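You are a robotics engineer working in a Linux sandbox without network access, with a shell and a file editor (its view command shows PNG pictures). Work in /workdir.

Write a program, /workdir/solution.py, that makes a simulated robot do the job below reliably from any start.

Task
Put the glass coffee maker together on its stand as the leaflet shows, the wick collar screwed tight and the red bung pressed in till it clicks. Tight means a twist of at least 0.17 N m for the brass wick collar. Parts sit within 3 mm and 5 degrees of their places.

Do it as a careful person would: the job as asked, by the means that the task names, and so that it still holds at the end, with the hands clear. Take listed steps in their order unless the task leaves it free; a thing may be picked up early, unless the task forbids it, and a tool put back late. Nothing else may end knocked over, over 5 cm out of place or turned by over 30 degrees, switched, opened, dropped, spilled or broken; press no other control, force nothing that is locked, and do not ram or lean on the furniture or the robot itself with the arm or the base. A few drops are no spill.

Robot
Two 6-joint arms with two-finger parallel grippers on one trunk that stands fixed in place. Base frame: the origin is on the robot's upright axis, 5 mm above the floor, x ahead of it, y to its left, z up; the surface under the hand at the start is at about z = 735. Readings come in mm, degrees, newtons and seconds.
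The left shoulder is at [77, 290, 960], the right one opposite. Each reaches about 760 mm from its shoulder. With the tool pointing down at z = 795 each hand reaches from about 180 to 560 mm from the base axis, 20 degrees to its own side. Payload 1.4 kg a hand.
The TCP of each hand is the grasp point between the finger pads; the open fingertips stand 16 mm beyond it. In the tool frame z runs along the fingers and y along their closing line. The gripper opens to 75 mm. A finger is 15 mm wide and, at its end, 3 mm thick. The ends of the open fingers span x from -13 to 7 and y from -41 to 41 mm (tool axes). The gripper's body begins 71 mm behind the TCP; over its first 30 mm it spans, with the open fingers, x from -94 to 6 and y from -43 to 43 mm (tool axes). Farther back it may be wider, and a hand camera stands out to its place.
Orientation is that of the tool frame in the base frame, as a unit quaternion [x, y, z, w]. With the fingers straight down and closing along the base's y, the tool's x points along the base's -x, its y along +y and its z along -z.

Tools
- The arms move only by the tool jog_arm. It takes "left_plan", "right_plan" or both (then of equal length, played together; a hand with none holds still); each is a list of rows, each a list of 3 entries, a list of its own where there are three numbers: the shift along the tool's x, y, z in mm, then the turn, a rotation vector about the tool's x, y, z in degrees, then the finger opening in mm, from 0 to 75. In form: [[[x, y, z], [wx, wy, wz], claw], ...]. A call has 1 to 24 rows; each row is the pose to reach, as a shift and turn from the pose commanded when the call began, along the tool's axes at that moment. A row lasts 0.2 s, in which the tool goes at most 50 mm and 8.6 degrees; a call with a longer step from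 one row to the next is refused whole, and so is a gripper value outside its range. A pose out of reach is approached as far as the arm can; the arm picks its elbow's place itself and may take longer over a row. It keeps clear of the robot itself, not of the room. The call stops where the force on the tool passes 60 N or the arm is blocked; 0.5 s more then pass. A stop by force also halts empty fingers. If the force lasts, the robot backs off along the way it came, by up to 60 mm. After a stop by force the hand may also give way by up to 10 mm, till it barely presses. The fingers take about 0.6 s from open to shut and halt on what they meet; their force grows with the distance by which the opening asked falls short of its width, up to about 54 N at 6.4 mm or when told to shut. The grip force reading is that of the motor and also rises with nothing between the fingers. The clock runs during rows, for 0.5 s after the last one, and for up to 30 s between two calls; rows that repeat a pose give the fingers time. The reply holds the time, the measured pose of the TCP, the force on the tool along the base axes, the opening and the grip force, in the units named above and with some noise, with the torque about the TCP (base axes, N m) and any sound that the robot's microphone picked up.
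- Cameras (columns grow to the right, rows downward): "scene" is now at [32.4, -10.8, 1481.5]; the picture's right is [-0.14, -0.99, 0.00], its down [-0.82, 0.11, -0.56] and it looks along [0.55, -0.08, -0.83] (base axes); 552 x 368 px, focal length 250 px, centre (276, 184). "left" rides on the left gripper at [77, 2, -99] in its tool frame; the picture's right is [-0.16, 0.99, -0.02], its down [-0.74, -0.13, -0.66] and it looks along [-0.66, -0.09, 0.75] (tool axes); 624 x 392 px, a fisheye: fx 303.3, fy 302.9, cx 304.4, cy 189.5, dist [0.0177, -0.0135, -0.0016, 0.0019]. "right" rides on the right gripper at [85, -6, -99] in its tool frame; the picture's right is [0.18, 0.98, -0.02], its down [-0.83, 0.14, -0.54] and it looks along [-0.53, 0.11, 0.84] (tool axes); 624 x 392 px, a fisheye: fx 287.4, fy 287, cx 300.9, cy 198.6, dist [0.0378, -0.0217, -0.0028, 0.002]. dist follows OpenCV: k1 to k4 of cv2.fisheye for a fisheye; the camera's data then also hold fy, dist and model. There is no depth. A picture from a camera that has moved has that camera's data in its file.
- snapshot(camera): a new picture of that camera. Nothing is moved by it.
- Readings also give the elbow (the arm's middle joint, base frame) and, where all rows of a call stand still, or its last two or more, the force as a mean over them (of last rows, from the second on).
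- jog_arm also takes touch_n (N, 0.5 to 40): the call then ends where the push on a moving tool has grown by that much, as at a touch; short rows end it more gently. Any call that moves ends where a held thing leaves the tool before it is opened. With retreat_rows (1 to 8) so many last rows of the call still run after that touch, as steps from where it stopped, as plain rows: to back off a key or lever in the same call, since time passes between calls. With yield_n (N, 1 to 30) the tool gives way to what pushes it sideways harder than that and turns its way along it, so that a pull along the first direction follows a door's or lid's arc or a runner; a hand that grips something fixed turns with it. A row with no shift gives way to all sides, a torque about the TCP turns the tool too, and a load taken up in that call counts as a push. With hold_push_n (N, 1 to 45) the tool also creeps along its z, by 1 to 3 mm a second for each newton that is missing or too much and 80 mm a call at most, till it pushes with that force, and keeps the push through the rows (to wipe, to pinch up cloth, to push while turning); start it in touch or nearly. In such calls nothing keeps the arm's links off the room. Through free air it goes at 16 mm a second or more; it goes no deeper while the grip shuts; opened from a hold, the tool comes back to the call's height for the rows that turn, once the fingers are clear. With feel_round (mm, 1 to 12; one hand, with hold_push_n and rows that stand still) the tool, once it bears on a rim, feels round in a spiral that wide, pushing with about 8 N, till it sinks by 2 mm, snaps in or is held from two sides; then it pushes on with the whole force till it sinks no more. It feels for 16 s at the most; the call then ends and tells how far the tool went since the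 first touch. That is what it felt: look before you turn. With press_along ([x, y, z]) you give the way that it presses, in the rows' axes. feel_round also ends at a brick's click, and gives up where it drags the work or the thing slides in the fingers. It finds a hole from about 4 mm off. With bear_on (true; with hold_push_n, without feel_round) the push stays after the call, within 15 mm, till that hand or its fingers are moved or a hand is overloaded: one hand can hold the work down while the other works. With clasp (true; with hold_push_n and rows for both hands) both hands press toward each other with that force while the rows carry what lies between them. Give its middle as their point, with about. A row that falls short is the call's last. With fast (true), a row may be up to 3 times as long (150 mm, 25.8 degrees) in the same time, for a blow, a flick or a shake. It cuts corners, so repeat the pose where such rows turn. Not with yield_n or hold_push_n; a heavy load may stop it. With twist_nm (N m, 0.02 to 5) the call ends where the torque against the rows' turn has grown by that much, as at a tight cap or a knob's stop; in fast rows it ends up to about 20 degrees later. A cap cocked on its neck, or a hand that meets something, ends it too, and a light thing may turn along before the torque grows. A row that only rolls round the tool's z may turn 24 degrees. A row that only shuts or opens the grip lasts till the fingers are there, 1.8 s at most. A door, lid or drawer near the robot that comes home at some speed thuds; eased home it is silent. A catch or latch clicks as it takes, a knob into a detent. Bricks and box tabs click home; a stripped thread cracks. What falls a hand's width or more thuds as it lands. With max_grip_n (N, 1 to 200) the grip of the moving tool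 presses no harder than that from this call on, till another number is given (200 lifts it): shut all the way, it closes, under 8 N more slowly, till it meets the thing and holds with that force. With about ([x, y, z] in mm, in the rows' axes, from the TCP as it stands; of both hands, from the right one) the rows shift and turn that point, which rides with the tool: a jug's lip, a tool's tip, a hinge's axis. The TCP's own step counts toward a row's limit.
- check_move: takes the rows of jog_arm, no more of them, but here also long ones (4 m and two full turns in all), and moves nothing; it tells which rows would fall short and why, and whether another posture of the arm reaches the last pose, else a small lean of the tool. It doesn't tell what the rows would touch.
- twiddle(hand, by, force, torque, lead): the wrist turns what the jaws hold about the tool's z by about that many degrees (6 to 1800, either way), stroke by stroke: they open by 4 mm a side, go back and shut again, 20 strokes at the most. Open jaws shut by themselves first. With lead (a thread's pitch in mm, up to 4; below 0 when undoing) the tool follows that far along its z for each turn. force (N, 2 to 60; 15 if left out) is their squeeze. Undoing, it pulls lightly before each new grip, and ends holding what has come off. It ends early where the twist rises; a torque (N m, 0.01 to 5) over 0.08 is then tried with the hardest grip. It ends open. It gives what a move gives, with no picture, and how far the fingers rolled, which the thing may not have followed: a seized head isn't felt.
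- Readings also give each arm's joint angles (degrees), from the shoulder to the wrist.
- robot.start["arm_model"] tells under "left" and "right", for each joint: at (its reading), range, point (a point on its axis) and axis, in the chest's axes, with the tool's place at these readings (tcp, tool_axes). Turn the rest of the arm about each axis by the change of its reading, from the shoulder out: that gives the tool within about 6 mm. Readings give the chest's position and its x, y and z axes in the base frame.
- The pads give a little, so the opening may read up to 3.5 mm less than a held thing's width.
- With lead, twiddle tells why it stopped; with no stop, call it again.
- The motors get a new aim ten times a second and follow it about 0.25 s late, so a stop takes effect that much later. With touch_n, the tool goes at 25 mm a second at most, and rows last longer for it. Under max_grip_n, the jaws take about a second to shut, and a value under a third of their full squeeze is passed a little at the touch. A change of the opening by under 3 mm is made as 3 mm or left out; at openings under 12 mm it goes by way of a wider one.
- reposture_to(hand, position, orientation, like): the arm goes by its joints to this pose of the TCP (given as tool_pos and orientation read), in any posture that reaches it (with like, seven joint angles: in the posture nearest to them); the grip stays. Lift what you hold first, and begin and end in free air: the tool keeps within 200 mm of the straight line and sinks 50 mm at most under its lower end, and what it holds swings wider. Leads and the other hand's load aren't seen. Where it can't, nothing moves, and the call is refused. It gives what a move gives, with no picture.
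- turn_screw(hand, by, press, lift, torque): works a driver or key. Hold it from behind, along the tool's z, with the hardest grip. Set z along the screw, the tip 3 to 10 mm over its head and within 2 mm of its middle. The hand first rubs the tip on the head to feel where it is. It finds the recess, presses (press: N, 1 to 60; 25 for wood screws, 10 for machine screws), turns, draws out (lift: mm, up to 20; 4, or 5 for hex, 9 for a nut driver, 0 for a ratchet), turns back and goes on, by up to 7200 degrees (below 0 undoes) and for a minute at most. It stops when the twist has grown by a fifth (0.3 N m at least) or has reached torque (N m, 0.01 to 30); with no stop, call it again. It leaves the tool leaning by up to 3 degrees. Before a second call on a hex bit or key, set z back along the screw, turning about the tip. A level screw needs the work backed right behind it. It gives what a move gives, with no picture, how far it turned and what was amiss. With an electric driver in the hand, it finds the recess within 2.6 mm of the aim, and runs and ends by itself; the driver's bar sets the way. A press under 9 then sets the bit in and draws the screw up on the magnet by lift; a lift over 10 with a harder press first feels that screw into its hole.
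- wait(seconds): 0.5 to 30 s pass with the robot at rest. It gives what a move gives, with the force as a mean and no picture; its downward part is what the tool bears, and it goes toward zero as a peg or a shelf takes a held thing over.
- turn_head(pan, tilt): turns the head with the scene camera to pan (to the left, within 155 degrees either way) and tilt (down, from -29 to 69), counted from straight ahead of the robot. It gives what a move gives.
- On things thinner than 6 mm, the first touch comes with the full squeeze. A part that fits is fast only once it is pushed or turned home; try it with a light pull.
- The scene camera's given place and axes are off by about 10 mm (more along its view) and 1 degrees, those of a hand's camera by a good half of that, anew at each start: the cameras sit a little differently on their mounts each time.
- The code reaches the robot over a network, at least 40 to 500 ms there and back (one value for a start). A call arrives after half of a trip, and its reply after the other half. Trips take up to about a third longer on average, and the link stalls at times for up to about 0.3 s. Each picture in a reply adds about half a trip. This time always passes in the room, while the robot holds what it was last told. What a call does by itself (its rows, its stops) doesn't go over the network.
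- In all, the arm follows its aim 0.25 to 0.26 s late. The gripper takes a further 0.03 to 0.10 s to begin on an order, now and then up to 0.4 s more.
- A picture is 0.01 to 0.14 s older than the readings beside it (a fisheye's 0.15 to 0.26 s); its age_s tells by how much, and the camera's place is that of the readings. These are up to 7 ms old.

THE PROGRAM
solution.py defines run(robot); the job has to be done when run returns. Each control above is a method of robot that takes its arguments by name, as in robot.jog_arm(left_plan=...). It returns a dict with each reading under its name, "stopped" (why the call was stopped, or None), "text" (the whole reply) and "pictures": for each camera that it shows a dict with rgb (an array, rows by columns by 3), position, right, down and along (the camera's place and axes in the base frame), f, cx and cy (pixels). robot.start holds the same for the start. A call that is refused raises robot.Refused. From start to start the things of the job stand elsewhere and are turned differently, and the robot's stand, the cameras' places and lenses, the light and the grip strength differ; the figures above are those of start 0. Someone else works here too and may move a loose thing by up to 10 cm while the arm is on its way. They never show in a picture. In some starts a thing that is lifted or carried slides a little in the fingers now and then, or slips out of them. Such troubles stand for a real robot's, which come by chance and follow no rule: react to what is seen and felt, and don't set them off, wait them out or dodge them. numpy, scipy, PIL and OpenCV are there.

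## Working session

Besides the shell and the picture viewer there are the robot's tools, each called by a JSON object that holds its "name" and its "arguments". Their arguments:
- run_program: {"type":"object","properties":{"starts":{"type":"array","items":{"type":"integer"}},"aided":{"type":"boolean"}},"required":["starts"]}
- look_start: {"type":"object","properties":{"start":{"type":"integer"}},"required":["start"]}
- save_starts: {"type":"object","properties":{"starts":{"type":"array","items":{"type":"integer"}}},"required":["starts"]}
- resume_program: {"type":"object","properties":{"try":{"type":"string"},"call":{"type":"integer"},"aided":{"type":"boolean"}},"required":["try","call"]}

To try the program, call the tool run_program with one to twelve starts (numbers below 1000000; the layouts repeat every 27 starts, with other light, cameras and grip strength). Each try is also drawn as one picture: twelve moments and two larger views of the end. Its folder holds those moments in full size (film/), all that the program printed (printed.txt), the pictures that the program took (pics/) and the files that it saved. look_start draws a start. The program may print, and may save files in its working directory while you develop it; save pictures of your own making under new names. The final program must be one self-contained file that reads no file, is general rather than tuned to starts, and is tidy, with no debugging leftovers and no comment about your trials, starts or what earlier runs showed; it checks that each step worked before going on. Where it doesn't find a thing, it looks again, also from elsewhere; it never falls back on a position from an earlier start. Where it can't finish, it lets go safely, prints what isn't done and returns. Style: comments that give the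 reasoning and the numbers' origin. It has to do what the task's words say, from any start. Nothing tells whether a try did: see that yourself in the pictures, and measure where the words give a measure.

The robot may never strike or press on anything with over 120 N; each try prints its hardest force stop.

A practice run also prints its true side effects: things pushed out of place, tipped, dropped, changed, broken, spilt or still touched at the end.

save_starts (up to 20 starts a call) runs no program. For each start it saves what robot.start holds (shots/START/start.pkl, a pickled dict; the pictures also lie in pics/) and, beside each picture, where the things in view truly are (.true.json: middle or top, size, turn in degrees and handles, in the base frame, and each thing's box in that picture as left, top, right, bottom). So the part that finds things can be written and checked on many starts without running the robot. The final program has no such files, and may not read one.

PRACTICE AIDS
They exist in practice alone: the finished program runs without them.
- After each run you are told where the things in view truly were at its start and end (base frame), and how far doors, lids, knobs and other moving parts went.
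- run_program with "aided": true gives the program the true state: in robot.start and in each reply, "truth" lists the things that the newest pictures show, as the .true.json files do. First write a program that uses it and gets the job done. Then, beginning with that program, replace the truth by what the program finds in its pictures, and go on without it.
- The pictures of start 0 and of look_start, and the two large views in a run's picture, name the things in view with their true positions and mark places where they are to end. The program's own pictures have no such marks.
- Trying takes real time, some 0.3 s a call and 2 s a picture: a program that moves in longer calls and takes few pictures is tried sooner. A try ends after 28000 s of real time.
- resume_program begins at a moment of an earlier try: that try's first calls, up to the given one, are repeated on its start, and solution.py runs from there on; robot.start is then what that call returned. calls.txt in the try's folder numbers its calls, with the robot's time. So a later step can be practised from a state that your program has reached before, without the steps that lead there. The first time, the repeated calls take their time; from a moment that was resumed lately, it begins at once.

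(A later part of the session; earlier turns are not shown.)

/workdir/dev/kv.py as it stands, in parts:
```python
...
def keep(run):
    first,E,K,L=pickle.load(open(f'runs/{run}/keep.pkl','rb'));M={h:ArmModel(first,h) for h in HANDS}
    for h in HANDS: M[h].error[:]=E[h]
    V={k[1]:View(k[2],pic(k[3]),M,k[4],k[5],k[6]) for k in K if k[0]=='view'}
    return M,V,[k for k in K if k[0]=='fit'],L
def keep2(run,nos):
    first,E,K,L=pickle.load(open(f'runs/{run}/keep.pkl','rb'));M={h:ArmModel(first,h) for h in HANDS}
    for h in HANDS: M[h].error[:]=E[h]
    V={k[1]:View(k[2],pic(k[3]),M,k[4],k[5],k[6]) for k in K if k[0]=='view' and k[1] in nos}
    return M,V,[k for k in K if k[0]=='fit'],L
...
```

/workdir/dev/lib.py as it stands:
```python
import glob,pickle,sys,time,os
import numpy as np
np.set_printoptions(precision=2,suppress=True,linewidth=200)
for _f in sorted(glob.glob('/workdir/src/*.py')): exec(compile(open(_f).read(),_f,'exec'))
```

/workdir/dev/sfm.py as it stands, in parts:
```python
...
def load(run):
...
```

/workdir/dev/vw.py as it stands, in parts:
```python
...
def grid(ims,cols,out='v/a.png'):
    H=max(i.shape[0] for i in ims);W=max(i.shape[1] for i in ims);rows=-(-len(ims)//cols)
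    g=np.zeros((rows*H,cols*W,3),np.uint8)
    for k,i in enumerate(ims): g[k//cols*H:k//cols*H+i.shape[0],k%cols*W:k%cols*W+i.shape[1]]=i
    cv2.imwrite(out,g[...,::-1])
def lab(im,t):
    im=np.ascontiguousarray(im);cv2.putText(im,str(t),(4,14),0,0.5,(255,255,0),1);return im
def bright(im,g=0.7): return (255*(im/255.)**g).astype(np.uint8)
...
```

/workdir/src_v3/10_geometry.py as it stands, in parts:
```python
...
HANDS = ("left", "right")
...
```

View /workdir/runs/033_start11/film.png

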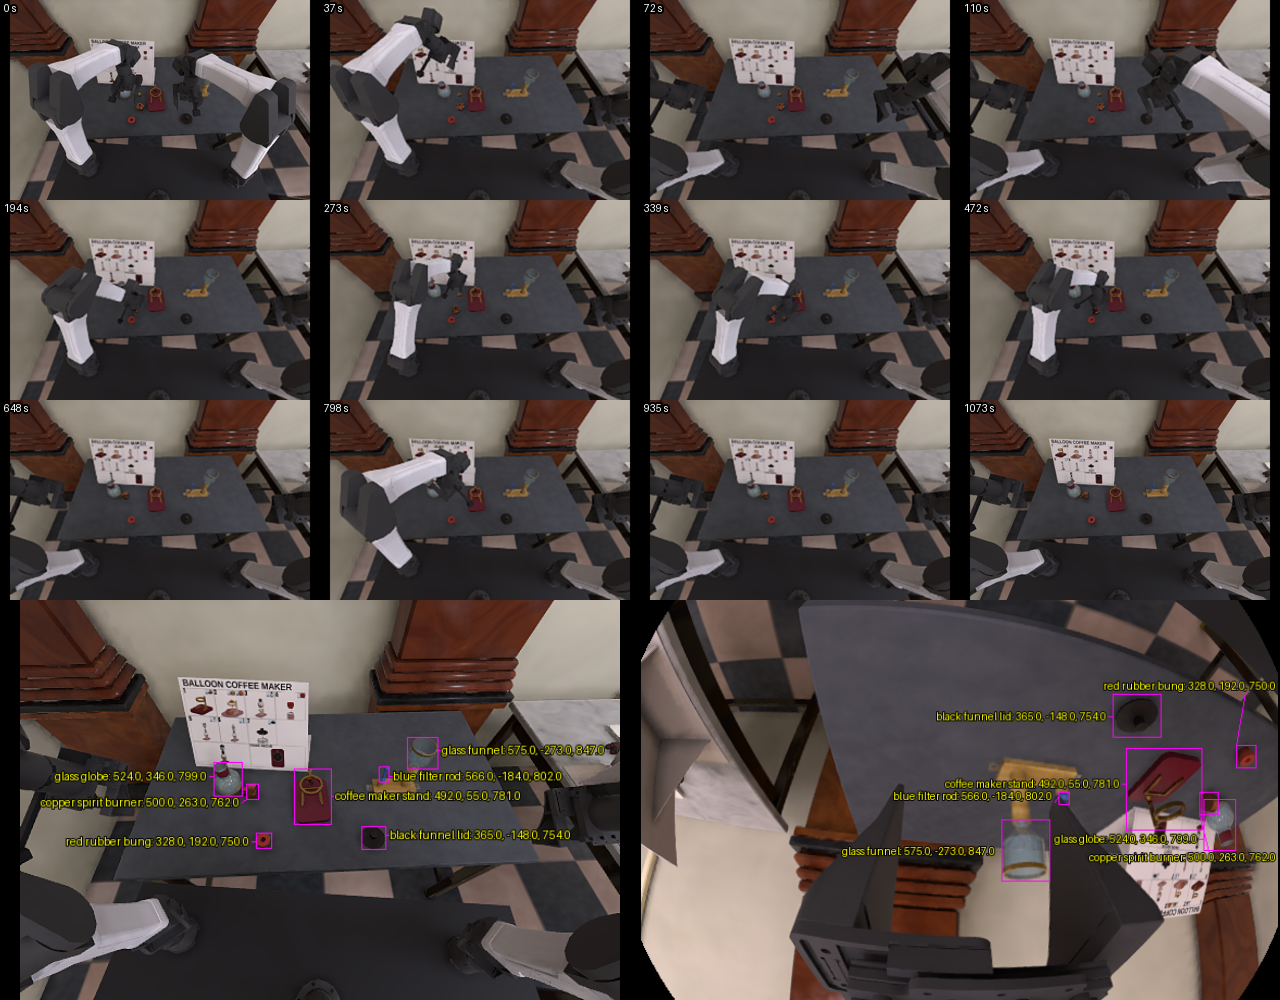

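```bash
cd /workdir && for s in 2 3 8 9 10; do echo "=== $s"; grep -n -B14 -A1 "^TROUBLE" runs/033_start$s/dbg.txt | grep -v "truth" | cut -c1-190; done
```

```text
=== 2
145-     fit ^stand   [292] d [ 0.7 -1.1 -0.2] rot [ 0.  0. -0.] share 0.82 n 722
146-     fit lamp     [292] d [ 2.5  0.7 -0.7] rot [ 0.6 -0.8  0. ] share 0.72 n 249
147-   home True | true [541.0, -95.0] foot 747.0 tilt 0
148-== mark step2 call 292
149-   time 507.4
150-292 507s >assemble globe
151-292 507s >fetch globe [536.5 -94.5 805.6]
152-293 514s >pick globe Plan(score=34.0, hand='left', pitch=50)
153-295 521s >review left [614.  126.  836.9]
154-295 521s >close_on left globe -17.44567670282695
155-     fit globe    [297] d [-0.9  0.5 -0.1] rot [-0.  0. -0.] share 0.68 n 252
156-     fit globe    [300] d [-1.1  0.3 -0. ] rot [-0.  0. -0.] share 0.63 n 314
157-   closed True 42.2 | true [619.0, 127.0] foot 733.0 tilt 0
158-   LAG left [-14.4   3.2 -25.2] False ['left']
159:TROUBLE 305 Trouble('the left hand has met something') adapt < _adapt < move < pick < fetch < assemble < <lambda>
=== 3
60-151 267s >close_on left lamp 67.75143475575915
61-     fit lamp     [153] d [-0.7 -0.4  2.7] rot [-0.  0.  0.] share 0.61 n 355
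62-   closed True 28.9 | true [319.0, 95.0] foot 740.0 tilt 0 rel -152.0 | true [319.0, 95.0] foot 772.0 tilt 0
63-163 295s >close_on left lamp 67.27020039272338
64-     fit lamp     [165] d [-0.   0.   1.7] rot [-0.  0. -0.] share 0.74 n 344
65-   closed True 28.9 | true [320.0, 94.0] foot 740.0 tilt 0 rel -4.0 | true [320.0, 94.0] foot 771.0 tilt 0
66-175 323s >close_on left lamp 67.69456751257829
67-     fit lamp     [177] d [0.4 0.9 0.9] rot [0. 0. 0.] share 0.73 n 346
68-   closed True 28.9 | true [320.0, 95.0] foot 740.0 tilt 0 rel 145.0 | true [320.0, 95.0] foot 770.0 tilt 0
69-185 346s >close_on left lamp -38.24900098682879
70-     fit lamp     [187] d [ 1.2 -1.1  0. ] rot [ 0. -0.  0.] share 0.76 n 348
71-   closed True 28.9 | true [321.0, 93.0] foot 740.0 tilt 0 rel 32.0 | true [321.0, 93.0] foot 770.0 tilt 0
72-188 349s >lift_lamp
73-   ! 189 {'stopped': 'stopped in row 5 (left hand): the held thing left the tool; the commanded pose is now the measured one'}
74:TROUBLE 189 Dropped('the lamp slipped out of the left hand') feel_loads < jog < follow < move < rise < lift_lamp < screw_collar
=== 8
88-183 370s >close_on left lamp 102.30076710543358
89-     fit lamp     [185] d [-0.1 -1.   3.3] rot [-0. -0.  0.] share 0.60 n 342
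90-   closed True 29.0 | true [431.0, 276.0] foot 735.0 tilt 0 rel 178.0 | true [431.0, 276.0] foot 768.0 tilt 0
91-195 402s >close_on left lamp 102.29888521736602
92-     fit lamp     [197] d [-0.8 -1.1  2.4] rot [ 0. -0. -0.] share 0.70 n 338
93-   closed True 29.0 | true [430.0, 274.0] foot 735.0 tilt 0 rel -34.0 | true [430.0, 274.0] foot 767.0 tilt 0
94-207 433s >close_on left lamp 101.87712031027444
95-     fit lamp     [209] d [-1.9 -0.8  1.8] rot [ 0. -0. -0.] share 0.70 n 339
96-   closed True 29.0 | true [428.0, 274.0] foot 736.0 tilt 0 rel 114.0 | true [428.0, 274.0] foot 766.0 tilt 0
97-218 461s >close_on left lamp -3.8354406285758715
98-     fit lamp     [220] d [-0.6 -2.4  1.2] rot [ 0. -0. -0.] share 0.71 n 339
99-   closed True 28.7 | true [427.0, 272.0] foot 735.0 tilt 0 rel -7.0 | true [427.0, 272.0] foot 766.0 tilt 0
100-222 467s >lift_lamp
101-   ! 223 {'stopped': 'stopped in row 5 (left hand): the held thing left the tool; the commanded pose is now the measured one'}
102:TROUBLE 223 Dropped('the lamp slipped out of the left hand') feel_loads < jog < follow < move < rise < lift_lamp < screw_collar
=== 9
193-     fit ^stand   [349] d [0. 0. 0.] rot [0. 0. 0.] share 0.00 n 0
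194-349 659s >watch right
195-     fit ^stand   [349] d [0. 0. 0.] rot [0. 0. 0.] share 0.00 n 0
196-     fit ^stand   [352] d [ 4.  -8.8  0.8] rot [-0. -0. -0.] share 0.54 n 288
197-     fit ^stand   [355] d [-1.6 -4.1  2.1] rot [-0. -0. -0.] share 0.44 n 210
198-     fit globe    [352, 355] d [ 1.7  2.  -2.5] rot [-1.4  3.2  0. ] share 0.40 n 614
199-355 672s >watch left
200-     fit ^stand   [349] d [0. 0. 0.] rot [0. 0. 0.] share 0.00 n 0
201-     fit ^stand   [352] d [ 4.  -8.8  0.8] rot [-0. -0. -0.] share 0.54 n 288
202-     fit ^stand   [355] d [-1.6 -4.1  2.1] rot [-0. -0. -0.] share 0.44 n 210
203-     fit ^stand   [359] d [0.8 0.2 2.3] rot [ 0. -0.  0.] share 0.50 n 192
204-     fit ^stand   [362] d [ 0.9 -1.9 -1. ] rot [-0.  0.  0.] share 0.75 n 248
205-     fit globe    [352, 355, 359, 362] d [-0.5  0.1 -3.1] rot [ 0.1  0.3 -0. ] share 0.42 n 1170
206-   home False | true [503.0, 17.0] foot 814.0 tilt 0
207:TROUBLE 362 Trouble('the globe does not sit right') assemble < <lambda>
--
309-== mark step4 call 476
310-   time 892.2
311-476 892s >press_bung
312-     fit bung     [481] d [ 3.1 -2.7  0.3] rot [-0.1  0.1  0. ] share 0.84 n 230
313-     p 0 [492.9  18.2 965.9] [3.7, -1.1, 1.5] [] | true [503.0, 16.0] foot 925.0 tilt 0
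314-     p 0 [492.6  15.4 965.6] [-2.5, 0.9, 0.1] [] | true [503.0, 16.0] foot 925.0 tilt 0
315-     p -5.0 [491.3  16.5 964.3] [2.5, -1.5, 4.9] [] | true [502.0, 16.0] foot 925.0 tilt 0
316-     p -9.0 [491.   16.3 963. ] [1.2, -0.6, 8.7] [] | true [502.0, 17.0] foot 925.0 tilt 0
317-     p -13.0 [490.9  16.5 961.8] [-2.8, 1.9, 9.6] [] | true [502.0, 17.0] foot 925.0 tilt 0
318-     p -17.0 [489.7  16.9 960.3] [-6.6, 3.0, 12.5] [] | true [502.0, 17.0] foot 925.0 tilt 0
319-   ! 489 {'heard': 'snap'}
320-     p -21.0 [489.4  16.3 958.8] [2.3, -0.7, 18.2] [] | true [502.0, 17.0] foot 924.0 tilt 0
321-     p 0 [492.9  14.8 969.7] [9.0, -5.2, 2.9] [] | true [502.0, 17.0] foot 924.0 tilt 0
322-     p 0 [492.7  14.6 978.5] [-6.1, 4.3, -3.1] [] | true [502.0, 17.0] foot 924.0 tilt 0
323:TROUBLE 491 Trouble("out of the left arm's reach") follow < move < press_bung
=== 10
367-     fit ^funnel  [558] d [ 6.9  0.1 -0.2] rot [-0.  0.  0.] share 0.70 n 382
368-     fit ^funnel  [560] d [ 2.5 -1.3 -2.8] rot [-0.  0.  0.] share 0.37 n 359
369-     fit rod      [555, 558, 560] d [0.1 3.3 3.3] rot [-0.4  0.4 -0. ] share 0.65 n 263
370-     fit ^funnel  [564] d [ 3.2  2.1 -0.1] rot [-0. -0.  0.] share 0.59 n 390
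371-     fit ^funnel  [566] d [ 2.1 -0.9 -3. ] rot [-0.  0.  0.] share 0.45 n 387
372-     fit rod      [564, 566] d [-2.2 -2.5 -0.8] rot [ 0.5 -0.1  0.1] share 0.51 n 199
373-     fit ^funnel  [570] d [ 2.8  1.  -0.2] rot [-0. -0. -0.] share 0.62 n 385
374-     fit ^funnel  [572] d [ 2.3 -0.6 -2.6] rot [-0.  0. -0.] share 0.46 n 393
375-     fit rod      [570, 572] d [-0.9 -1.1 -0.3] rot [ 0.2 -0.1  0. ] share 0.59 n 202
376-     fit ^funnel  [575] d [ 2.9  1.3 -0.1] rot [-0. -0.  0.] share 0.58 n 385
377-     fit ^funnel  [577] d [ 1.7 -0.6 -2.8] rot [-0.  0. -0.] share 0.44 n 395
378-     fit rod      [575, 577] d [-0.  -0.5 -0.1] rot [ 0.1 -0.1  0. ] share 0.56 n 201
379-   ease in rod [-0.3  0.8  2.7] | true [485.0, -20.0] foot 1027.0 tilt 18
380-579 1019s >lower right 33.80219206234208
381:TROUBLE 584 Trouble('the rod sticks in the funnel') lower < insert < assemble < <lambda>
```

```bash
cd /workdir && awk '/mark step3/{f=1} f' runs/033_start28/dbg.txt | grep -v "truth\|fit " | cut -c1-150 | head -60; echo ======; awk '/mark step5/{f=1} f' runs/033_start31/dbg.txt | grep -v "truth" | cut -c1-220 | head -60
```

```text
== mark step3 call 370
   time 765.6
370 766s >assemble bung
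370 766s >fetch bung [ 509.1 -146.   920.4]
372 775s >pick bung Plan(score=24.98236381961901, hand='right', pitch=50)
374 784s >review right [600.9 -60.4 754. ]
374 784s >close_on right bung -36.11261117333491
   closed False 34.6 | true [602.0, -65.0] foot 738.0 tilt 0
383 802s >check bung right
383 802s >watch right
391 821s >pick bung Plan(score=25.0, hand='right', pitch=50)
393 830s >review right [601.6 -61.3 753.2]
393 830s >close_on right bung -36.22310605311378
   closed False 34.6 | true [602.0, -65.0] foot 738.0 tilt 0
402 847s >check bung right
402 847s >watch right
410 866s >pick bung Plan(score=25.25, hand='right', pitch=50)
412 875s >review right [601.9 -61.  753.2]
412 875s >close_on right bung -36.20983339149281
   closed False 34.6 | true [601.0, -67.0] foot 738.0 tilt 0
422 895s >check bung right
422 895s >watch right
430 914s >pick bung Plan(score=22.0, hand='right', pitch=50)
434 934s >review right [599.8 -63.6 753.6]
434 934s >close_on right bung -36.36080865602152
   closed False 34.8 | true [601.0, -67.0] foot 738.0 tilt 0
444 953s >check bung right
444 953s >watch right
452 972s >pick bung Plan(score=22.25, hand='right', pitch=50)
456 991s >review right [600.9 -64.1 753.2]
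456 991s >close_on right bung -36.44441976784293
   closed False 35.0 | true [601.0, -67.0] foot 739.0 tilt 0
469 1017s >check bung right
469 1017s >watch right
477 1036s >pick bung Plan(score=22.25, hand='right', pitch=50)
481 1055s >review right [601.  -64.3 753.4]
481 1055s >close_on right bung -36.46297028032771
   closed False 35.5 | true [601.0, -68.0] foot 738.0 tilt 0
490 1071s >check bung right
490 1071s >watch right
498 1090s >pick bung Plan(score=21.75, hand='right', pitch=50)
502 1109s >review right [600.6 -64.6 753.5]
502 1109s >close_on right bung -36.484752656806634
   closed False 34.8 | true [600.0, -68.0] foot 738.0 tilt 0
512 1128s >check bung right
512 1128s >watch right
520 1147s >pick bung Plan(score=20.5, hand='right', pitch=50)
524 1166s >review right [599.7 -65.5 753.5]
524 1166s >close_on right bung -36.528918919774625
   closed False 34.8 | true [599.0, -70.0] foot 739.0 tilt 0
533 1183s >check bung right
533 1183s >watch right
541 1203s >pick bung Plan(score=18.597476932013972, hand='right', pitch=44)
545 1222s >review right [598.4 -67.4 753.4]
545 1222s >close_on right bung -36.64106735911322
   closed False 34.2 | true [600.0, -71.0] foot 738.0 tilt 0
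554 1239s >check bung right
554 1239s >watch right
562 1259s >pick bung Plan(score=19.0, hand='right', pitch=50)
566 1278s >review right [598.9 -66.9 753.5]
======
== mark step5 call 453
   time 763.3
453 763s >assemble funnel
453 763s >fetch funnel [488.9  -2.4 844.4]
454 768s >pick funnel Plan(score=34.0, hand='right', pitch=70)
456 773s >review right [ 564.1 -291.6  898.6]
456 773s >close_on right funnel 0.9473440622048049
     fit funnel   [458] d [ 0.3 -0.   0.7] rot [-0.1 -0.3 -0. ] share 0.66 n 316
     fit funnel   [462] d [ 0.9 -0.2  1.2] rot [-0.5  0.  -0. ] share 0.66 n 379
   closed True 73.3 | true [562.0, -292.0] foot 750.0 tilt 0
467 790s >measure_grip right
     fit funnel   [469] d [ 0.2  0.1 -1.7] rot [-0.1 -0.2  0.3] share 0.14 n 383
     fit funnel   [469] d [-1.5 -0.1 -5. ] rot [-0.2 -3.5  0.6] share 0.23 n 349
   grip False [ 532.7 -296.3  786.5] lean 9.6 | true [560.0, -293.0] foot 764.0 tilt 3
469 792s >insert right
469 792s >bring right [488.9  -2.4 844.4]
TROUBLE 470 Trouble('the right arm did not get through') travel < bring < insert < assemble < <lambda>
== mark trouble1 call 470
   time 798.5
470 798s >recover the right arm did not get through
471 802s >refresh
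473 810s >recover the right arm did not get through
474 813s >refresh
475 817s >recover the right arm did not get through
477 824s >refresh
478 828s >recover the right arm did not get through
480 835s >refresh
FAILED Putting the funnel through the bung
481 840s >lay_aside right
481 840s >bring right [ 564.1 -291.6  744.6]
TROUBLE 481 Trouble('no room to put the funnel down') bring < lay_aside < withdraw
== mark trouble2 call 481
   time 839.7
481 840s >recover no room to put the funnel down
483 847s >refresh
484 851s >recover the right arm did not get through
486 858s >refresh
487 863s >recover the right arm did not get through
488 866s >refresh
489 870s >recover the right arm did not get through
491 877s >refresh
```

```bash
cd /workdir && grep -h "slipped" runs/*/printed.txt | sort | uniq -c; grep -l "slipped" runs/*/printed.txt; ls runs | wc -l; sed -n 158,200p runs/033_start2/dbg.txt | cut -c1-170
```

```text
      4 Screwing the wick collar tight: the lamp slipped out of the left hand
runs/033_start11/printed.txt
runs/033_start3/printed.txt
runs/033_start8/printed.txt
76
   LAG left [-14.4   3.2 -25.2] False ['left']
TROUBLE 305 Trouble('the left hand has met something') adapt < _adapt < move < pick < fetch < assemble < <lambda>
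      truth stand  [530.0, -102.0, 778.0] yaw -57.0 tilt 0 [733.0, 823.0]
      truth burner  [541.0, -95.0, 766.0] yaw -132.0 tilt 0 [747.0, 785.0]
      truth globe  [592.0, 135.0, 798.0] yaw -130.0 tilt 7 [730.0, 866.0]
      truth funnel  [497.0, -387.0, 844.0] yaw -97.0 tilt 0 [748.0, 940.0]
      truth rod  [508.0, -298.0, 799.0] yaw -97.0 tilt 0 [750.0, 848.0]
      truth lid  [401.0, -305.0, 750.0] yaw -112.0 tilt 0 [733.0, 768.0]
      truth collar  [541.0, -95.0, 788.0] yaw 92.0 tilt 0 [777.0, 799.0]
      truth bung  [438.0, 100.0, 746.0] yaw -95.0 tilt 0 [733.0, 760.0]
      truth leaflet  [795.0, 66.0, 865.0] yaw -96.0 tilt 0 [733.0, 998.0]
== mark trouble1 call 305
   time 533.8
305 534s >recover the left hand has met something
311 545s >refresh
   LAG left [ -8.6  -1.5 -15.1] False ['left']
     fit bung     [314, 316] d [-0.4  0.7  0.2] rot [-0. -0.  0.] share 0.75 n 57
     fit lid      [314, 316] d [ 0.1  0.4 -0.2] rot [0. 0. 0.] share 0.74 n 128
     fit stand    [314, 316] d [-2.3 -1.6  0.1] rot [ 0.  -0.  -0.4] share 0.66 n 429
316 553s >assemble globe
316 553s >fetch globe [536.5 -94.5 805.6]
316 553s >insert left
316 553s >bring left [536.5 -94.5 805.6]
   LAG left [ -9.8   5.4 -24.2] False ['left']
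318 560s >measure_grip left
     fit globe    [320] d [ 1.  -0.5  0.2] rot [ 0.2 -0.  -0.2] share 0.21 n 224
     fit globe    [320] d [9.  0.1 4.8] rot [-0.1 -1.7  0.2] share 0.75 n 319
   grip True [530.8 -94.6 816.6] lean 0.5 | true [537.0, -95.0] foot 817.0 tilt 1
320 561s >review left [536.5 -94.5 805.6]
     fit bung     [322, 324] d [0.5 0.2 0.2] rot [-0.  0.  0.] share 0.75 n 57
324 564s >enter left -39.636151597008926
   LAG left [ -8.9   5.7 -24.8] False ['left']
325 566s >watch right
332 580s >line_up left -39.636151597008926 3.0
     fit ^stand   [329] d [-1.8 -1.4 -0.2] rot [ 0.  0. -0.] share 0.78 n 335
     fit ^stand   [332] d [ 0.3 -0.2 -0.8] rot [-0.  0. -0.] share 0.70 n 465
     fit ^stand   [334] d [0. 0. 0.] rot [0. 0. 0.] share 0.00 n 0
     fit globe    [329, 332] d [ 2.8 -1.5 -1. ] rot [-0.5 -0.5  0. ] share 0.62 n 570
   LAG left [ -8.5   6.7 -24.6] False ['left']
   LAG left [ -8.6   6.  -28.2] False ['left']
   LAG left [ -8.3   7.  -26.9] False ['left']
   LAG left [ -8.5   6.1 -29. ] False ['left']
   LAG left [ -8.    6.9 -29.1] False ['left']
```

```bash
cd /workdir && awk '/mark step3/{f=1} f' runs/033_start28/dbg.txt | cut -c1-150 | head -22; ls runs/033_start28/pics | head -3; ls runs/033_start28/pics | wc -l; cat dev/vw.py; grep -h "close_on .* bung" -A3 runs/033*/dbg.txt | grep "closed True"
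```

```text
== mark step3 call 370
   time 765.6
370 766s >assemble bung
370 766s >fetch bung [ 509.1 -146.   920.4]
372 775s >pick bung Plan(score=24.98236381961901, hand='right', pitch=50)
374 784s >review right [600.9 -60.4 754. ]
374 784s >close_on right bung -36.11261117333491
     fit bung     [376] d [ 0.9 -2.4 -0.6] rot [-0.  0.  0.] share 0.95 n 229
     fit bung     [379] d [-0.3  1.5  0. ] rot [-0.  0. -0.] share 0.91 n 279
   closed False 34.6 | true [602.0, -65.0] foot 738.0 tilt 0
383 802s >check bung right
383 802s >watch right
     fit bung     [387, 390] d [ 0.1 -0.  -0.2] rot [-0.  0.  0.] share 0.71 n 335
391 821s >pick bung Plan(score=25.0, hand='right', pitch=50)
393 830s >review right [601.6 -61.3 753.2]
393 830s >close_on right bung -36.22310605311378
     fit bung     [395] d [ 0.2 -2.5  0.2] rot [-0.  0.  0.] share 0.94 n 230
     fit bung     [398] d [-0.4  1.4 -0.1] rot [ 0.  0. -0.] share 0.86 n 281
   closed False 34.6 | true [602.0, -65.0] foot 738.0 tilt 0
402 847s >check bung right
402 847s >watch right
     fit bung     [406, 409] d [ 0.5  1.3 -0.1] rot [-0.  0.  0.] share 0.66 n 330
000_left.json
000_left.png
000_right.json
582
exec(open('/workdir/dev/lib.py').read())
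def tpose(t): return pose(t['centre'][:2]+[t['foot_top_z'][0]],turn([0,0,t['yaw']+90]))@pose([12.1,0,0]) if 'stand' in t['name'] else pose(t['centre'][:2]+[t['foot_top_z'][0]])
def loads(run):
    st,L,truth=pickle.load(open(f'{run}/survey.pkl','rb'));M={h:ArmModel(st,h) for h in HANDS}
    return st,M,[View(l['name'],l['picture'],M,l['joints'],l['widths']) for l in L],truth
def grid(ims,cols,out='v/a.png'):
    H=max(i.shape[0] for i in ims);W=max(i.shape[1] for i in ims);rows=-(-len(ims)//cols)
    g=np.zeros((rows*H,cols*W,3),np.uint8)
    for k,i in enumerate(ims): g[k//cols*H:k//cols*H+i.shape[0],k%cols*W:k%cols*W+i.shape[1]]=i
    cv2.imwrite(out,g[...,::-1])
def lab(im,t):
    im=np.ascontiguousarray(im);cv2.putText(im,str(t),(4,14),0,0.5,(255,255,0),1);return im
def bright(im,g=0.7): return (255*(im/255.)**g).astype(np.uint8)
def overlay(v,items,half=None,others=(),size=400,dots=True):
    shape,T=items[0];c=v.pixels(apply(T,[0,0,shape.height/2]))
    if half is None: half=1.25*max(shape.radius*1.2,shape.height/2)*300/np.linalg.norm(T[:3,3]-v.T[:3,3])
    sc=size/2/half
    A=np.array([[-sc,0,size/2+sc*c[0]],[0,-sc,size/2+sc*c[1]]]) if v.name!='scene' else np.array([[sc,0,size/2-sc*c[0]],[0,sc,size/2-sc*c[1]]])
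    im=bright(cv2.warpAffine(v.rgb,A,(size,size),flags=cv2.INTER_CUBIC)).copy()
    for k,(shape,T) in enumerate(items if dots else []):
        P,_=visible_edges(v,shape,T,list(others)+[it for j,it in enumerate(items) if j!=k])
        for p in v.pixels(apply(T,P))@A[:,:2].T+A[:,2]: cv2.circle(im,tuple(np.round(p*16).astype(int)),14,(0,255,0) if k==0 else (0,255,255),-1,cv2.LINE_AA,4)
    return im
I4=np.eye(4)
def calibrated(s):
    run=glob.glob(f'runs/01[45]_start{s}')[0];st,M,V,truth=loads(run);E,X=pickle.load(open(f'{run}/cal.pkl','rb'))
    for h in HANDS: M[h].error[:]=E[h]
    for v in V: v.place();v.mask_gripper()
    return st,M,V,truth,X
def offline(s):
    run=glob.glob(f'runs/01[45]_start{s}')[0];st,L,truth=pickle.load(open(f'{run}/survey.pkl','rb'))
    r=Rig(type('R0',(),dict(start=st)),World());V=[View(l['name'],l['picture'],r.models,l['joints'],l['widths']) for l in L]
    return r,Sight(r),V,truth
def align(A,B):
    a,b=A.mean(0),B.mean(0);c=((A-a)[:,0]+1j*(A-a)[:,1]).conj()@((B-b)[:,0]+1j*(B-b)[:,1]);R=turn([0,0,np.degrees(np.angle(c))]);return pose(b-R@a,R)
   closed True 39.1 | true [396.0, 21.0] foot 735.0 tilt 0
   closed True 40.6 | true [439.0, -235.0] foot 730.0 tilt 0
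   closed True 39.1 | true [302.0, 138.0] foot 736.0 tilt 0
   closed True 39.8 | true [501.0, 242.0] foot 738.0 tilt 0
   closed True 40.9 | true [438.0, 100.0] foot 733.0 tilt 0
   closed True 42.2 | true [425.0, 219.0] foot 740.0 tilt 0
   closed True 40.7 | true [529.0, 179.0] foot 735.0 tilt 0
   closed True 40.5 | true [463.0, 164.0] foot 733.0 tilt 0
   closed True 39.9 | true [377.0, 185.0] foot 735.0 tilt 0
   closed True 41.2 | true [275.0, 246.0] foot 738.0 tilt 0
```

```bash
cd /workdir && sed -n 376,386p runs/033_start28/calls.txt | cut -c1-200; python3 - <<'E'
exec(open('dev/kv.py').read().split("if __name")[0])
M,V,F,L=keep2('033_start28',[376,379,387,390])
for n in range(376,386):
    name,k,r=L[n-1];print(n,name,{a:b for a,b in k.items() if 'plan' not in a},r.get('right_width'),r.get('right_grasp_force'),r.get('right_tool_pos'),r.get('right_force'))
grid([lab(bright(V[n].rgb[::-1,::-1]).copy(),n) for n in (376,379)],2)
import glob
for run in sorted(glob.glob('runs/033*')):
    try: first,E,K,L=pickle.load(open(run+'/keep.pkl','rb'))
    except Exception as e: print(run,e);continue
    print(run,[(k['max_grip_n'],r[h+'_width'],r[h+'_grasp_force']) for n,k,r in L if 'max_grip_n' in k for h in HANDS if h+'_plan' in k and k['max_grip_n']<100][:7])
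E
```

```text
376 786.2 s snapshot
377 788.7 s jog_arm
378 790.0 s wait
379 790.4 s snapshot
380 792.6 s jog_arm
381 797.2 s jog_arm
382 799.0 s jog_arm
383 801.8 s jog_arm
384 803.6 s jog_arm
385 806.0 s jog_arm
386 807.4 s wait
376 snapshot {'camera': 'right'} None None None None
377 jog_arm {} 65.0 0.1 [579.8, -43.4, 791.3] [-3.2, -4.2, 0.9]
378 wait {'seconds': 0.5} 65.0 0.1 [579.8, -43.3, 791.4] [-2.7, -2.3, 0.9]
379 snapshot {'camera': 'right'} None None None None
380 jog_arm {} 65.0 0.0 [594.8, -55.6, 773.7] [-3.6, -2.2, 1.1]
381 jog_arm {'max_grip_n': 20} 34.6 16.6 [595.1, -55.5, 771.2] [7.4, 6.8, -0.7]
382 jog_arm {} 66.5 0.0 [595.1, -55.1, 771.8] [-1.9, -1.9, -0.3]
383 jog_arm {} 66.5 0.1 [556.6, -28.8, 809.8] [5.5, 5.0, -0.4]
384 jog_arm {} 75.0 0.0 [556.6, -29.1, 809.5] [2.4, 1.6, -0.7]
385 jog_arm {} 75.0 0.1 [527.8, -1.2, 820.9] [-6.6, -10.2, -0.1]
runs/033_start0 [(30, 50.2, 26.4), (40, 50.9, 32.7), (20, 0.0, 0.3), (30, 42.2, 26.3), (20, 39.1, 15.1), (25, 71.8, 21.2), (25, 13.3, 24.5)]
runs/033_start10 [(30, 51.4, 27.3), (40, 51.5, 32.8), (20, 0.2, 0.2), (30, 42.7, 26.1), (20, 40.6, 16.8), (25, 73.2, 22.5), (25, 12.8, 17.7)]
runs/033_start11 [(30, 51.0, 27.3)]
runs/033_start12 [(30, 50.2, 27.1), (40, 49.9, 34.4), (20, 0.0, 41.7), (30, 42.5, 30.0), (20, 39.1, 16.0), (25, 72.8, 22.7), (25, 12.7, 23.3)]
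runs/033_start13 [(40, 49.8, 32.5), (20, 0.0, 41.4), (30, 42.6, 26.8), (20, 39.8, 16.5), (25, 73.0, 21.2), (25, 12.8, 23.3), (25, 21.0, 21.9)]
runs/033_start2 [(40, 51.2, 37.8), (20, 0.0, 22.7), (30, 42.2, 31.2), (20, 40.9, 18.5), (25, 72.9, 26.5), (25, 12.9, 21.7), (25, 20.8, 21.6)]
runs/033_start28 [(40, 51.5, 32.6), (20, 0.0, 31.7), (30, 41.4, 28.1), (20, 34.6, 16.6), (20, 34.6, 15.3), (20, 34.6, 16.0), (20, 34.8, 15.5)]
runs/033_start3 [(40, 51.7, 34.0), (20, 0.0, 33.8), (30, 42.2, 27.8), (20, 42.2, 16.3), (25, 73.0, 22.7), (25, 12.9, 17.9), (25, 20.9, 21.7)]
runs/033_start31 [(30, 51.5, 27.0), (40, 51.5, 34.2), (20, 0.0, 0.0), (30, 41.0, 27.4), (20, 40.7, 16.7), (25, 73.3, 22.8)]
runs/033_start5 [(30, 51.5, 29.2), (40, 50.5, 38.1), (20, 0.0, 31.0), (30, 41.4, 31.4), (20, 40.5, 17.1), (25, 72.8, 25.1), (25, 12.9, 26.1)]
runs/033_start8 [(30, 51.4, 28.4), (40, 51.1, 35.0), (20, 0.0, 20.7), (30, 42.0, 28.8), (20, 39.9, 16.4), (25, 72.8, 23.3), (25, 12.9, 17.5)]
runs/033_start9 [(40, 51.6, 33.0), (20, 0.0, 25.6), (30, 41.4, 29.0), (30, 41.4, 28.4), (20, 41.2, 16.3), (25, 72.8, 22.4), (25, 13.2, 26.3)]
```

View /workdir/v/a.png

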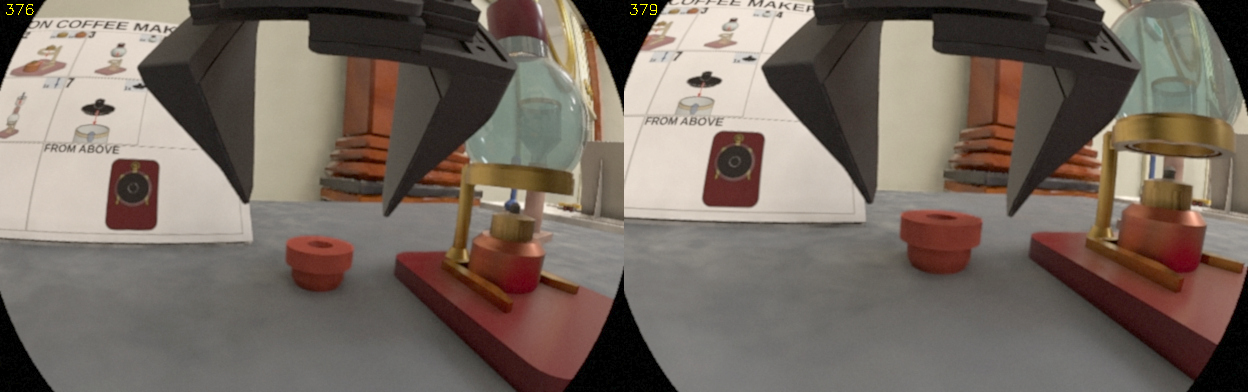

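```bash
cd /workdir && sed -n 381,440p runs/033_start10/dbg.txt | cut -c1-150 | grep -v "\^funnel"; grep -h "LAG" runs/033*/dbg.txt | awk '{print $NF}' | sort | uniq -c; grep -h -A3 "measure_grip" runs/033*/dbg.txt | grep -B1 "grip False" | cut -c1-150
```

```text
TROUBLE 584 Trouble('the rod sticks in the funnel') lower < insert < assemble < <lambda>
      truth stand  [485.0, -12.0, 775.0] yaw -109.0 tilt 0 [730.0, 820.0]
      truth burner  [496.0, -17.0, 763.0] yaw -168.0 tilt 0 [744.0, 782.0]
      truth globe  [497.0, -15.0, 869.0] yaw -156.0 tilt 0 [806.0, 931.0]
      truth funnel  [496.0, -16.0, 939.0] yaw -49.0 tilt 0 [843.0, 1035.0]
      truth rod  [483.0, -22.0, 1099.0] yaw -66.0 tilt 21 [1049.0, 1150.0]
      truth lid  [375.0, 183.0, 748.0] yaw -62.0 tilt 0 [730.0, 765.0]
      truth collar  [496.0, -17.0, 785.0] yaw 132.0 tilt 0 [774.0, 796.0]
      truth bung  [497.0, -15.0, 930.0] yaw -36.0 tilt 0 [916.0, 943.0]
      truth leaflet  [713.0, 252.0, 863.0] yaw -82.0 tilt 0 [730.0, 996.0]
== mark trouble1 call 584
   time 1033.7
584 1034s >recover the rod sticks in the funnel
584 1034s >refresh
     fit lid      [588, 590] d [ 1.   0.6 -0.2] rot [-0.  0. -0.] share 0.72 n 111
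     fit stand    [588, 590] d [ 1.  -1.6 -1.4] rot [ 0.   0.  -0.2] share 0.75 n 394
590 1043s >assemble rod
590 1043s >fetch rod [483.5 -16.4 922.4]
590 1043s >insert right
590 1043s >bring right [483.5 -16.4 922.4]
592 1050s >measure_grip right
     fit rod      [594] d [ 0.1 -0.  -0. ] rot [-0.   0.3  0. ] share 0.80 n 119
     fit rod      [594] d [-0.4  0.   0.5] rot [-0.   0.9  0. ] share 0.80 n 119
   grip True [ 482.2  -16.4 1050.2] lean 21.6 | true [479.0, -23.0] foot 1051.0 tilt 22
594 1051s >review right [483.5 -16.4 922.4]
594 1051s >enter right 33.80219206234208
595 1054s >watch left
601 1067s >line_up right 33.80219206234208 3.0
     fit rod      [598, 601, 603] d [4.1 7.3 2.3] rot [-0.3  0.1 -0.1] share 0.46 n 275
     fit rod      [607, 609] d [-0.4  0.5 -0. ] rot [-0.1 -0.1 -0.1] share 0.62 n 212
   ease in rod [-0.2 -0.6  1.2] | true [479.0, -30.0] foot 1026.0 tilt 18
611 1083s >lower right 33.80219206234208
614 1089s >release right
617 1094s >is_home rod right
     fit rod      [619] d [0.5 0.5 1.7] rot [ 1.3 -1.4 -0. ] share 0.66 n 89
619 1095s >watch left
     fit rod      [619, 622, 625] d [ 0.7 -0.3 -0.3] rot [ 0.4  0.5 -0. ] share 0.55 n 214
   home True | true [496.0, -16.0] foot 930.0 tilt 0
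== mark step7 call 625
   time 1108.0
625 1108s >assemble lid
625 1108s >fetch lid [ 483.5  -16.4 1025.3]
627 1116s >pick lid Plan(score=34.0, hand='right', pitch=44)
630 1125s >review right [362.6 181.5 752.2]
630 1125s >close_on right lid 57.850936010289196
     fit lid      [632] d [ 2.1 -0.1 -0.5] rot [ 0.  0. -0.] share 0.86 n 305
     fit lid      [635] d [-0.1  0.   0.5] rot [0. 0. 0.] share 0.78 n 375
   closed True 20.9 | true [376.0, 183.0] foot 730.0 tilt 0
639 1138s >measure_grip right
     fit lid      [641] d [ 0.1  0.  -0.9] rot [-0.2  0.2  0.2] share 0.86 n 380
     fit lid      [641] d [ 0.2  0.  -1.1] rot [-0.2  0.2  0.2] share 0.86 n 377
     62 ['left']
     14 ['right']
     fit funnel   [469] d [-1.5 -0.1 -5. ] rot [-0.2 -3.5  0.6] share 0.23 n 349
   grip False [ 532.7 -296.3  786.5] lean 9.6 | true [560.0, -293.0] foot 764.0 tilt 3
```

```bash
cd /workdir && cat src/10_geometry.py src/20_arm.py | grep -v '^$'
```

```text
from collections import namedtuple
from functools import lru_cache
from itertools import combinations, product
import cv2
import numpy as np
from scipy import ndimage, sparse
from scipy.sparse.csgraph import connected_components
from scipy.spatial import cKDTree
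from scipy.spatial.transform import Rotation
HANDS = ("left", "right")
SIDE = {"left": 1.0, "right": -1.0}
OTHER = {"left": "right", "right": "left"}
UP = np.array([0.0, 0.0, 1.0])
BASE = np.eye(4)
# ------------------------------------------------------------------ geometry
# Millimetres and degrees throughout; a pose is a 4 x 4 matrix.
def unit(v):
    v = np.asarray(v, float)
    return v / np.maximum(np.linalg.norm(v, axis=-1, keepdims=True), 1e-12)
def skew(v):
    """Cross-product matrices of one vector or of many."""
    return np.cross(np.eye(3), np.asarray(v, float)[..., None, :])
def turn(rotvec):
    return cv2.Rodrigues(np.radians(np.asarray(rotvec, float)))[0]
def turn_of(matrix):
    return Rotation.from_matrix(matrix).as_rotvec(degrees=True)
def nearest_turn(matrix):
    """The rotation that a matrix of rounded figures stands for."""
    return Rotation.from_matrix(matrix).as_matrix()
def pose(position=(0, 0, 0), axes=np.eye(3)):
    T = np.eye(4)
    T[:3, :3], T[:3, 3] = axes, position
    return T
def inverse(T):
    return pose(-T[:3, :3].T @ T[:3, 3], T[:3, :3].T)
def apply(T, points):
    return np.asarray(points, float) @ T[:3, :3].T + T[:3, 3]
def shifted(T, shift):
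    return pose(T[:3, 3] + shift, T[:3, :3])
def between(A, B, t):
    """The pose at the share t of the straight way from A to B."""
    return pose(A[:3, 3] + t * (B[:3, 3] - A[:3, 3]), A[:3, :3] @ turn(t * turn_of(A[:3, :3].T @ B[:3, :3])))
def apart(A, B):
    """Distance and angle between two poses."""
    return float(np.linalg.norm(B[:3, 3] - A[:3, 3])), float(np.linalg.norm(turn_of(A[:3, :3].T @ B[:3, :3])))
def spun(T, angle):
    """T after a turn about its own z axis."""
    return T @ pose(axes=turn([0, 0, angle]))
def heading(yaw):
    return np.array([np.cos(np.radians(yaw)), np.sin(np.radians(yaw)), 0.0])
def bearing(v):
    return float(np.degrees(np.arctan2(v[1], v[0])))
def wrap(angle):
    return (angle + 180.0) % 360.0 - 180.0
def lean(T):
    """Angle between a part's axis and the vertical."""
    return float(np.degrees(np.arccos(np.clip(T[2, 2], -1, 1))))
def hand_axes(yaw, pitch):
    """Tool axes with a level closing line: pitch 0 points the fingers down, 90 ahead along yaw."""
    return turn([0, 0, yaw]) @ turn([0, -pitch, 0]) @ np.diag([-1.0, 1.0, -1.0])
def hand_yaw(T):
    return bearing(np.cross(T[:3, 1], UP))
class Lens:
    """The pinhole or fisheye model that comes with a picture."""
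    def __init__(self, picture):
        self.f = np.array([picture["f"], picture.get("fy", picture["f"])])
        self.c = np.array([picture["cx"], picture["cy"]])
        self.k = np.array(picture["dist"]) if "dist" in picture else None
    def _stretch(self, angle):
        a = angle * angle
        return 1 + a * (self.k[0] + a * (self.k[1] + a * (self.k[2] + a * self.k[3])))
    def project(self, q):
        if self.k is None:
            return q[..., :2] / np.maximum(q[..., 2:], 1e-3) * self.f + self.c
        r = np.maximum(np.hypot(q[..., 0], q[..., 1]), 1e-9)
        angle = np.minimum(np.arctan2(r, q[..., 2]), 1.5)
        return q[..., :2] * (angle * self._stretch(angle) / r)[..., None] * self.f + self.c
    def jacobian(self, q):
        return np.stack([self.project(q + e) - self.project(q - e) for e in 0.05 * np.eye(3)], -1) / 0.1
    def rays(self, pixels):
        m = (np.asarray(pixels, float) - self.c) / self.f
        if self.k is None:
            return unit(np.concatenate([m, np.ones_like(m[..., :1])], -1))
        angle = r = np.maximum(np.linalg.norm(m, axis=-1), 1e-9)
        for _ in range(6):
            angle = r / self._stretch(angle)
        return np.concatenate([m * (np.sin(angle) / r)[..., None], np.cos(angle)[..., None]], -1)
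def camera_pose(picture):
    return pose(picture["position"], nearest_turn(np.array([picture["right"], picture["down"], picture["along"]]).T))
# ---------------------------------------------------------------- arm model
REAL_JOINTS = [0, 1, 3, 4, 5, 6]    # the third of the seven readings is a joint that this arm lacks
# Masses (kg) of the links beyond joints 2 to 6, estimated from their size, and the give of each
# joint (degrees per N m) that, with these masses, accounts for the sag that the cameras measure.
LINK_MASS = np.array([1.4, 1.0, 0.45, 0.4, 0.7])
JOINT_GIVE = np.array([0.0, 0.05, 0.04, 0.2, 0.8, 0.0])
BACKLASH = np.array([0.08, 0, 0, 0, 0, 0])    # degrees either way; gravity takes it up in the other joints
OFFSETS, CAMERA, SAG, FOOTING = slice(0, 6), slice(6, 12), 12, slice(13, 18)
class ArmModel:
    """Kinematics of one arm, and the errors of its readings as far as they are calibrated.
    `error` holds the joints' constant offsets, the camera's shift and turn in its own axes, the
    relative size of the sag under gravity less one, and the shift and tilt of the arm's foot.
    """
    def __init__(self, start, hand):
        model = start["arm_model"][hand]
        chest = pose(start["chest position"], nearest_turn(np.array(start["chest axes"]).T))
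        self.hand = hand
        self.home = np.array(model["at"])[REAL_JOINTS]
        self.limits = np.array(model["range"])[REAL_JOINTS]
        self.points = apply(chest, np.array(model["point"])[REAL_JOINTS])
        self.axes = unit(np.array(model["axis"])[REAL_JOINTS] @ chest[:3, :3].T)
        self.tool = chest @ pose(model["tcp"], nearest_turn(np.array(model["tool_axes"]).T))
        self.base = self.points[0] * [1, 1, 0]
        self.error = np.zeros(18)
        self.mount = inverse(self.read_pose(start)) @ camera_pose(start["pictures"][hand])
    def read_pose(self, reply):
        return pose(reply[self.hand + "_tool_pos"], Rotation.from_quat(reply[self.hand + "_orientation"]).as_matrix())
    def read_joints(self, reply):
        """The motors' angles. They are read to 0.1 degrees, so the tool's position, read to 0.1 mm, refines them."""
        joints = np.array(reply[self.hand + "_joint angles"])[REAL_JOINTS]
        T, J = self.jacobian(joints)
        J = np.radians(J[:3])
        return joints + J.T @ np.linalg.solve(J @ J.T + np.eye(3), reply[self.hand + "_tool_pos"] - T[:3, 3])
    def chain(self, joints):
        """The tool's pose, and a point on each joint's axis with that axis."""
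        R, t, points, axes = np.eye(3), np.zeros(3), np.zeros((6, 3)), np.zeros((6, 3))
        for i in range(6):
            points[i], axes[i] = R @ self.points[i] + t, R @ self.axes[i]
            R = R @ turn(self.axes[i] * (joints[i] - self.home[i]))
            t = points[i] - R @ self.points[i]
        return pose(t, R) @ self.tool, points, axes
    def jacobian(self, joints):
        """The tool's pose, and its shift and turn per radian of each joint."""
        T, points, axes = self.chain(joints)
        return T, np.vstack([(skew(axes) @ (T[:3, 3] - points)[..., None])[..., 0].T, axes.T])
    def invert(self, target, guess):
        """The chain's angles for a pose, or None (damped least squares; a radian counts as 200 mm)."""
        joints, last, scale = np.array(guess, float), np.inf, np.radians([1, 1, 1, 200, 200, 200])
        for _ in range(40):
            T, J = self.jacobian(joints)
            miss = np.r_[target[:3, 3] - T[:3, 3], scale[3:] * turn_of(target[:3, :3] @ T[:3, :3].T)]
            size, J = np.linalg.norm(miss), J * scale[:, None]
            if size < 0.02 or abs(last - size) < 1e-3 * size:
                break
            step = np.linalg.solve(J.T @ J + 0.01 * np.eye(6), J.T @ miss)
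            joints, last = joints + step * min(1, 25 / np.abs(step).max()), size
            joints = np.clip(joints, self.limits[:, 0] - 8, self.limits[:, 1] + 8)
        return joints if size < 0.2 else None
    def sag(self, joints):
        T, points, axes = self.chain(joints)
        centres = np.vstack([(points[1:4] + points[2:5]) / 2, points[5], apply(T, [-40, 0, -95])])
        moments = np.cumsum((centres * LINK_MASS[:, None])[::-1], 0)[::-1]
        masses = np.cumsum(LINK_MASS[::-1])[::-1]
        torque = (skew(moments - masses[:, None] * points[1:]) @ (-9.81e-3 * UP) * axes[1:]).sum(1)
        return JOINT_GIVE * np.r_[0, torque]
    def deviation(self, joints):
        return self.error[OFFSETS] + (1 + self.error[SAG]) * self.sag(joints)
    def footing(self):
        R = turn([*self.error[FOOTING][3:], 0])
        return pose(self.points[0] - R @ self.points[0] + self.error[FOOTING][:3], R)
    def true_chain(self, joints):
        """As chain, but where the arm truly is at these angles of its motors."""
        T, points, axes = self.chain(joints + self.deviation(joints))
        footing = self.footing()
        return footing @ T, apply(footing, points), axes @ footing[:3, :3].T
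    def camera(self):
        """The camera's true pose in the tool frame."""
        return self.mount @ pose(self.error[CAMERA][:3], turn(self.error[CAMERA][3:]))
    def solve(self, target, guess):
        """Motor angles that truly put the tool at the target, or None."""
        links = self.invert(inverse(self.footing()) @ target, guess)
        return None if links is None else links - self.deviation(links - self.error[OFFSETS])
    def slack(self, joints):
        """Degrees left to the nearest joint limit; the elbow is straight at 14, and stiff near it."""
        low = np.maximum(self.limits[:, 0], [-180, -180, 22, -180, 8, -180])
        return float(np.minimum(joints - low, self.limits[:, 1] - joints).min())
```

```bash
cd /workdir && cat > dev/endst.py <<'E'
import pickle,glob,sys,numpy as np
for run in sorted(glob.glob('runs/'+sys.argv[1]+'*')):
    try: d=pickle.load(open(run+'/state_step8.pkl','rb'))
    except Exception as e: continue
    t=d['truth'];z=t['stand']['foot_top_z'][0];a=np.radians(t['stand']['yaw']+90);c=np.array(t['stand']['centre'][:2])+12.1*np.array([np.cos(a),np.sin(a)])
    print(run[5:],'%.0fs'%d['reply']['time_s'],' '.join('%s %.1f %.0f/%.0f t%d'%(n[:3],np.linalg.norm(t[n]['centre'][:2]-c),t[n]['foot_top_z'][0]-z,t[n]['foot_top_z'][1]-z,t[n]['tilt']) for n in ('burner','collar','globe','bung','funnel','rod','lid')))
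E
python3 dev/endst.py 03; grep -h -B12 "ease in rod" runs/033*/dbg.txt | grep "ease in rod\|line_up" | cut -c1-120 | head -0; python3 - <<'E'
import re,glob,numpy as np,pickle
for run in sorted(glob.glob('runs/03[13]*')):
    s=open(run+'/dbg.txt').read()
    try: f=pickle.load(open(run+'/state_step6.pkl','rb'))['truth']['funnel']['centre'][:2]
    except: continue
    for m in re.finditer(r'ease in rod .*true \[(.*?), (.*?)\] foot (\S+) tilt (\d+)\n.*lower (\w+) (\S+)',s):
        x,y,ft,tl,h,yaw=m.groups();a=np.radians(float(yaw));u=np.array([np.cos(a),np.sin(a)]);e=np.array([float(x),float(y)])+49*np.sin(np.radians(int(tl)))*u-f
        print(run,h,'along %.1f across %.1f'%(e@u,np.cross(u,e)),tl)
E
```

```text
031_start1 1077s bur 1.0 14/52 t0 col 1.0 44/66 t0 glo 1.0 76/201 t0 bun 1.0 186/213 t0 fun 1.0 113/305 t0 rod 1.0 200/298 t1 lid 3.0 298/333 t0
031_start4 1404s bur 2.7 14/52 t0 col 2.7 44/66 t0 glo 0.9 76/201 t0 bun 0.9 186/213 t0 fun 1.8 113/305 t0 rod 1.8 200/298 t0 lid 2.4 298/333 t0
031_start6 1066s bur 3.1 14/52 t0 col 3.1 44/66 t0 glo 0.4 76/201 t0 bun 0.4 186/213 t0 fun 0.6 113/305 t0 rod 0.6 199/298 t1 lid 0.6 298/333 t0
031_start7 1196s bur 1.8 14/52 t0 col 1.8 45/67 t0 glo 1.0 76/201 t0 bun 1.0 187/214 t0 fun 0.9 114/306 t0 rod 0.9 200/298 t0 lid 1.0 299/334 t0
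033_start0 1306s bur 2.3 14/52 t0 col 2.3 44/66 t0 glo 0.9 76/201 t0 bun 0.9 186/213 t0 fun 1.7 113/305 t0 rod 1.7 200/298 t0 lid 2.5 298/333 t0
033_start10 1192s bur 1.1 14/52 t0 col 1.1 44/66 t0 glo 1.1 76/201 t0 bun 1.1 186/213 t0 fun 0.4 113/305 t0 rod 0.4 200/298 t0 lid 1.0 298/333 t0
033_start12 1126s bur 1.5 14/52 t0 col 1.5 44/66 t0 glo 1.5 76/201 t0 bun 1.5 186/213 t0 fun 0.7 113/305 t0 rod 0.7 199/297 t0 lid 1.8 298/333 t0
033_start13 1135s bur 1.5 14/52 t0 col 1.5 44/66 t0 glo 0.5 76/201 t0 bun 0.5 186/213 t0 fun 1.1 113/305 t0 rod 1.1 200/298 t1 lid 1.5 298/333 t0
033_start2 993s bur 0.9 14/52 t0 col 0.9 44/66 t0 glo 0.9 76/201 t0 bun 0.9 186/213 t0 fun 0.9 113/305 t0 rod 0.9 199/298 t2 lid 1.9 298/333 t0
033_start3 1040s bur 1.5 14/52 t0 col 1.5 44/66 t0 glo 1.5 76/201 t0 bun 1.5 186/213 t0 fun 1.5 113/305 t0 rod 1.5 199/297 t0 lid 1.5 298/333 t0
033_start5 1169s bur 1.1 14/52 t0 col 1.1 44/66 t0 glo 0.1 76/201 t0 bun 0.1 186/213 t0 fun 0.1 113/305 t0 rod 0.1 200/298 t0 lid 1.1 298/333 t0
033_start8 1301s bur 1.2 14/52 t0 col 1.2 45/67 t0 glo 0.9 76/201 t0 bun 0.9 187/214 t0 fun 1.2 114/306 t0 rod 0.2 200/299 t1 lid 1.5 299/334 t0
033_start9 1284s bur 0.9 14/52 t0 col 0.9 44/66 t0 glo 0.7 76/201 t0 bun 0.7 186/213 t0 fun 0.7 113/305 t0 rod 0.7 199/298 t0 lid 0.7 298/333 t0
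runs/033_start0 right along -0.0 across -1.1 18
runs/033_start10 right along 4.6 across 2.2 18
runs/033_start10 right along -5.9 across -2.7 18
runs/033_start12 right along -0.4 across 0.5 17
runs/033_start13 right along -0.5 across 0.9 18
runs/033_start2 right along 0.8 across -0.4 18
runs/033_start3 right along 0.1 across -0.5 18
runs/033_start5 right along -0.4 across -0.9 17
runs/033_start8 right along 0.0 across -0.3 17
runs/033_start9 right along 0.7 across 0.7 18<stdin>:8: DeprecationWarning: Arrays of 2-dimensional vectors are deprecated. Use arrays of 3-dimensional vectors instead. (deprecated in NumPy 2.0)
```

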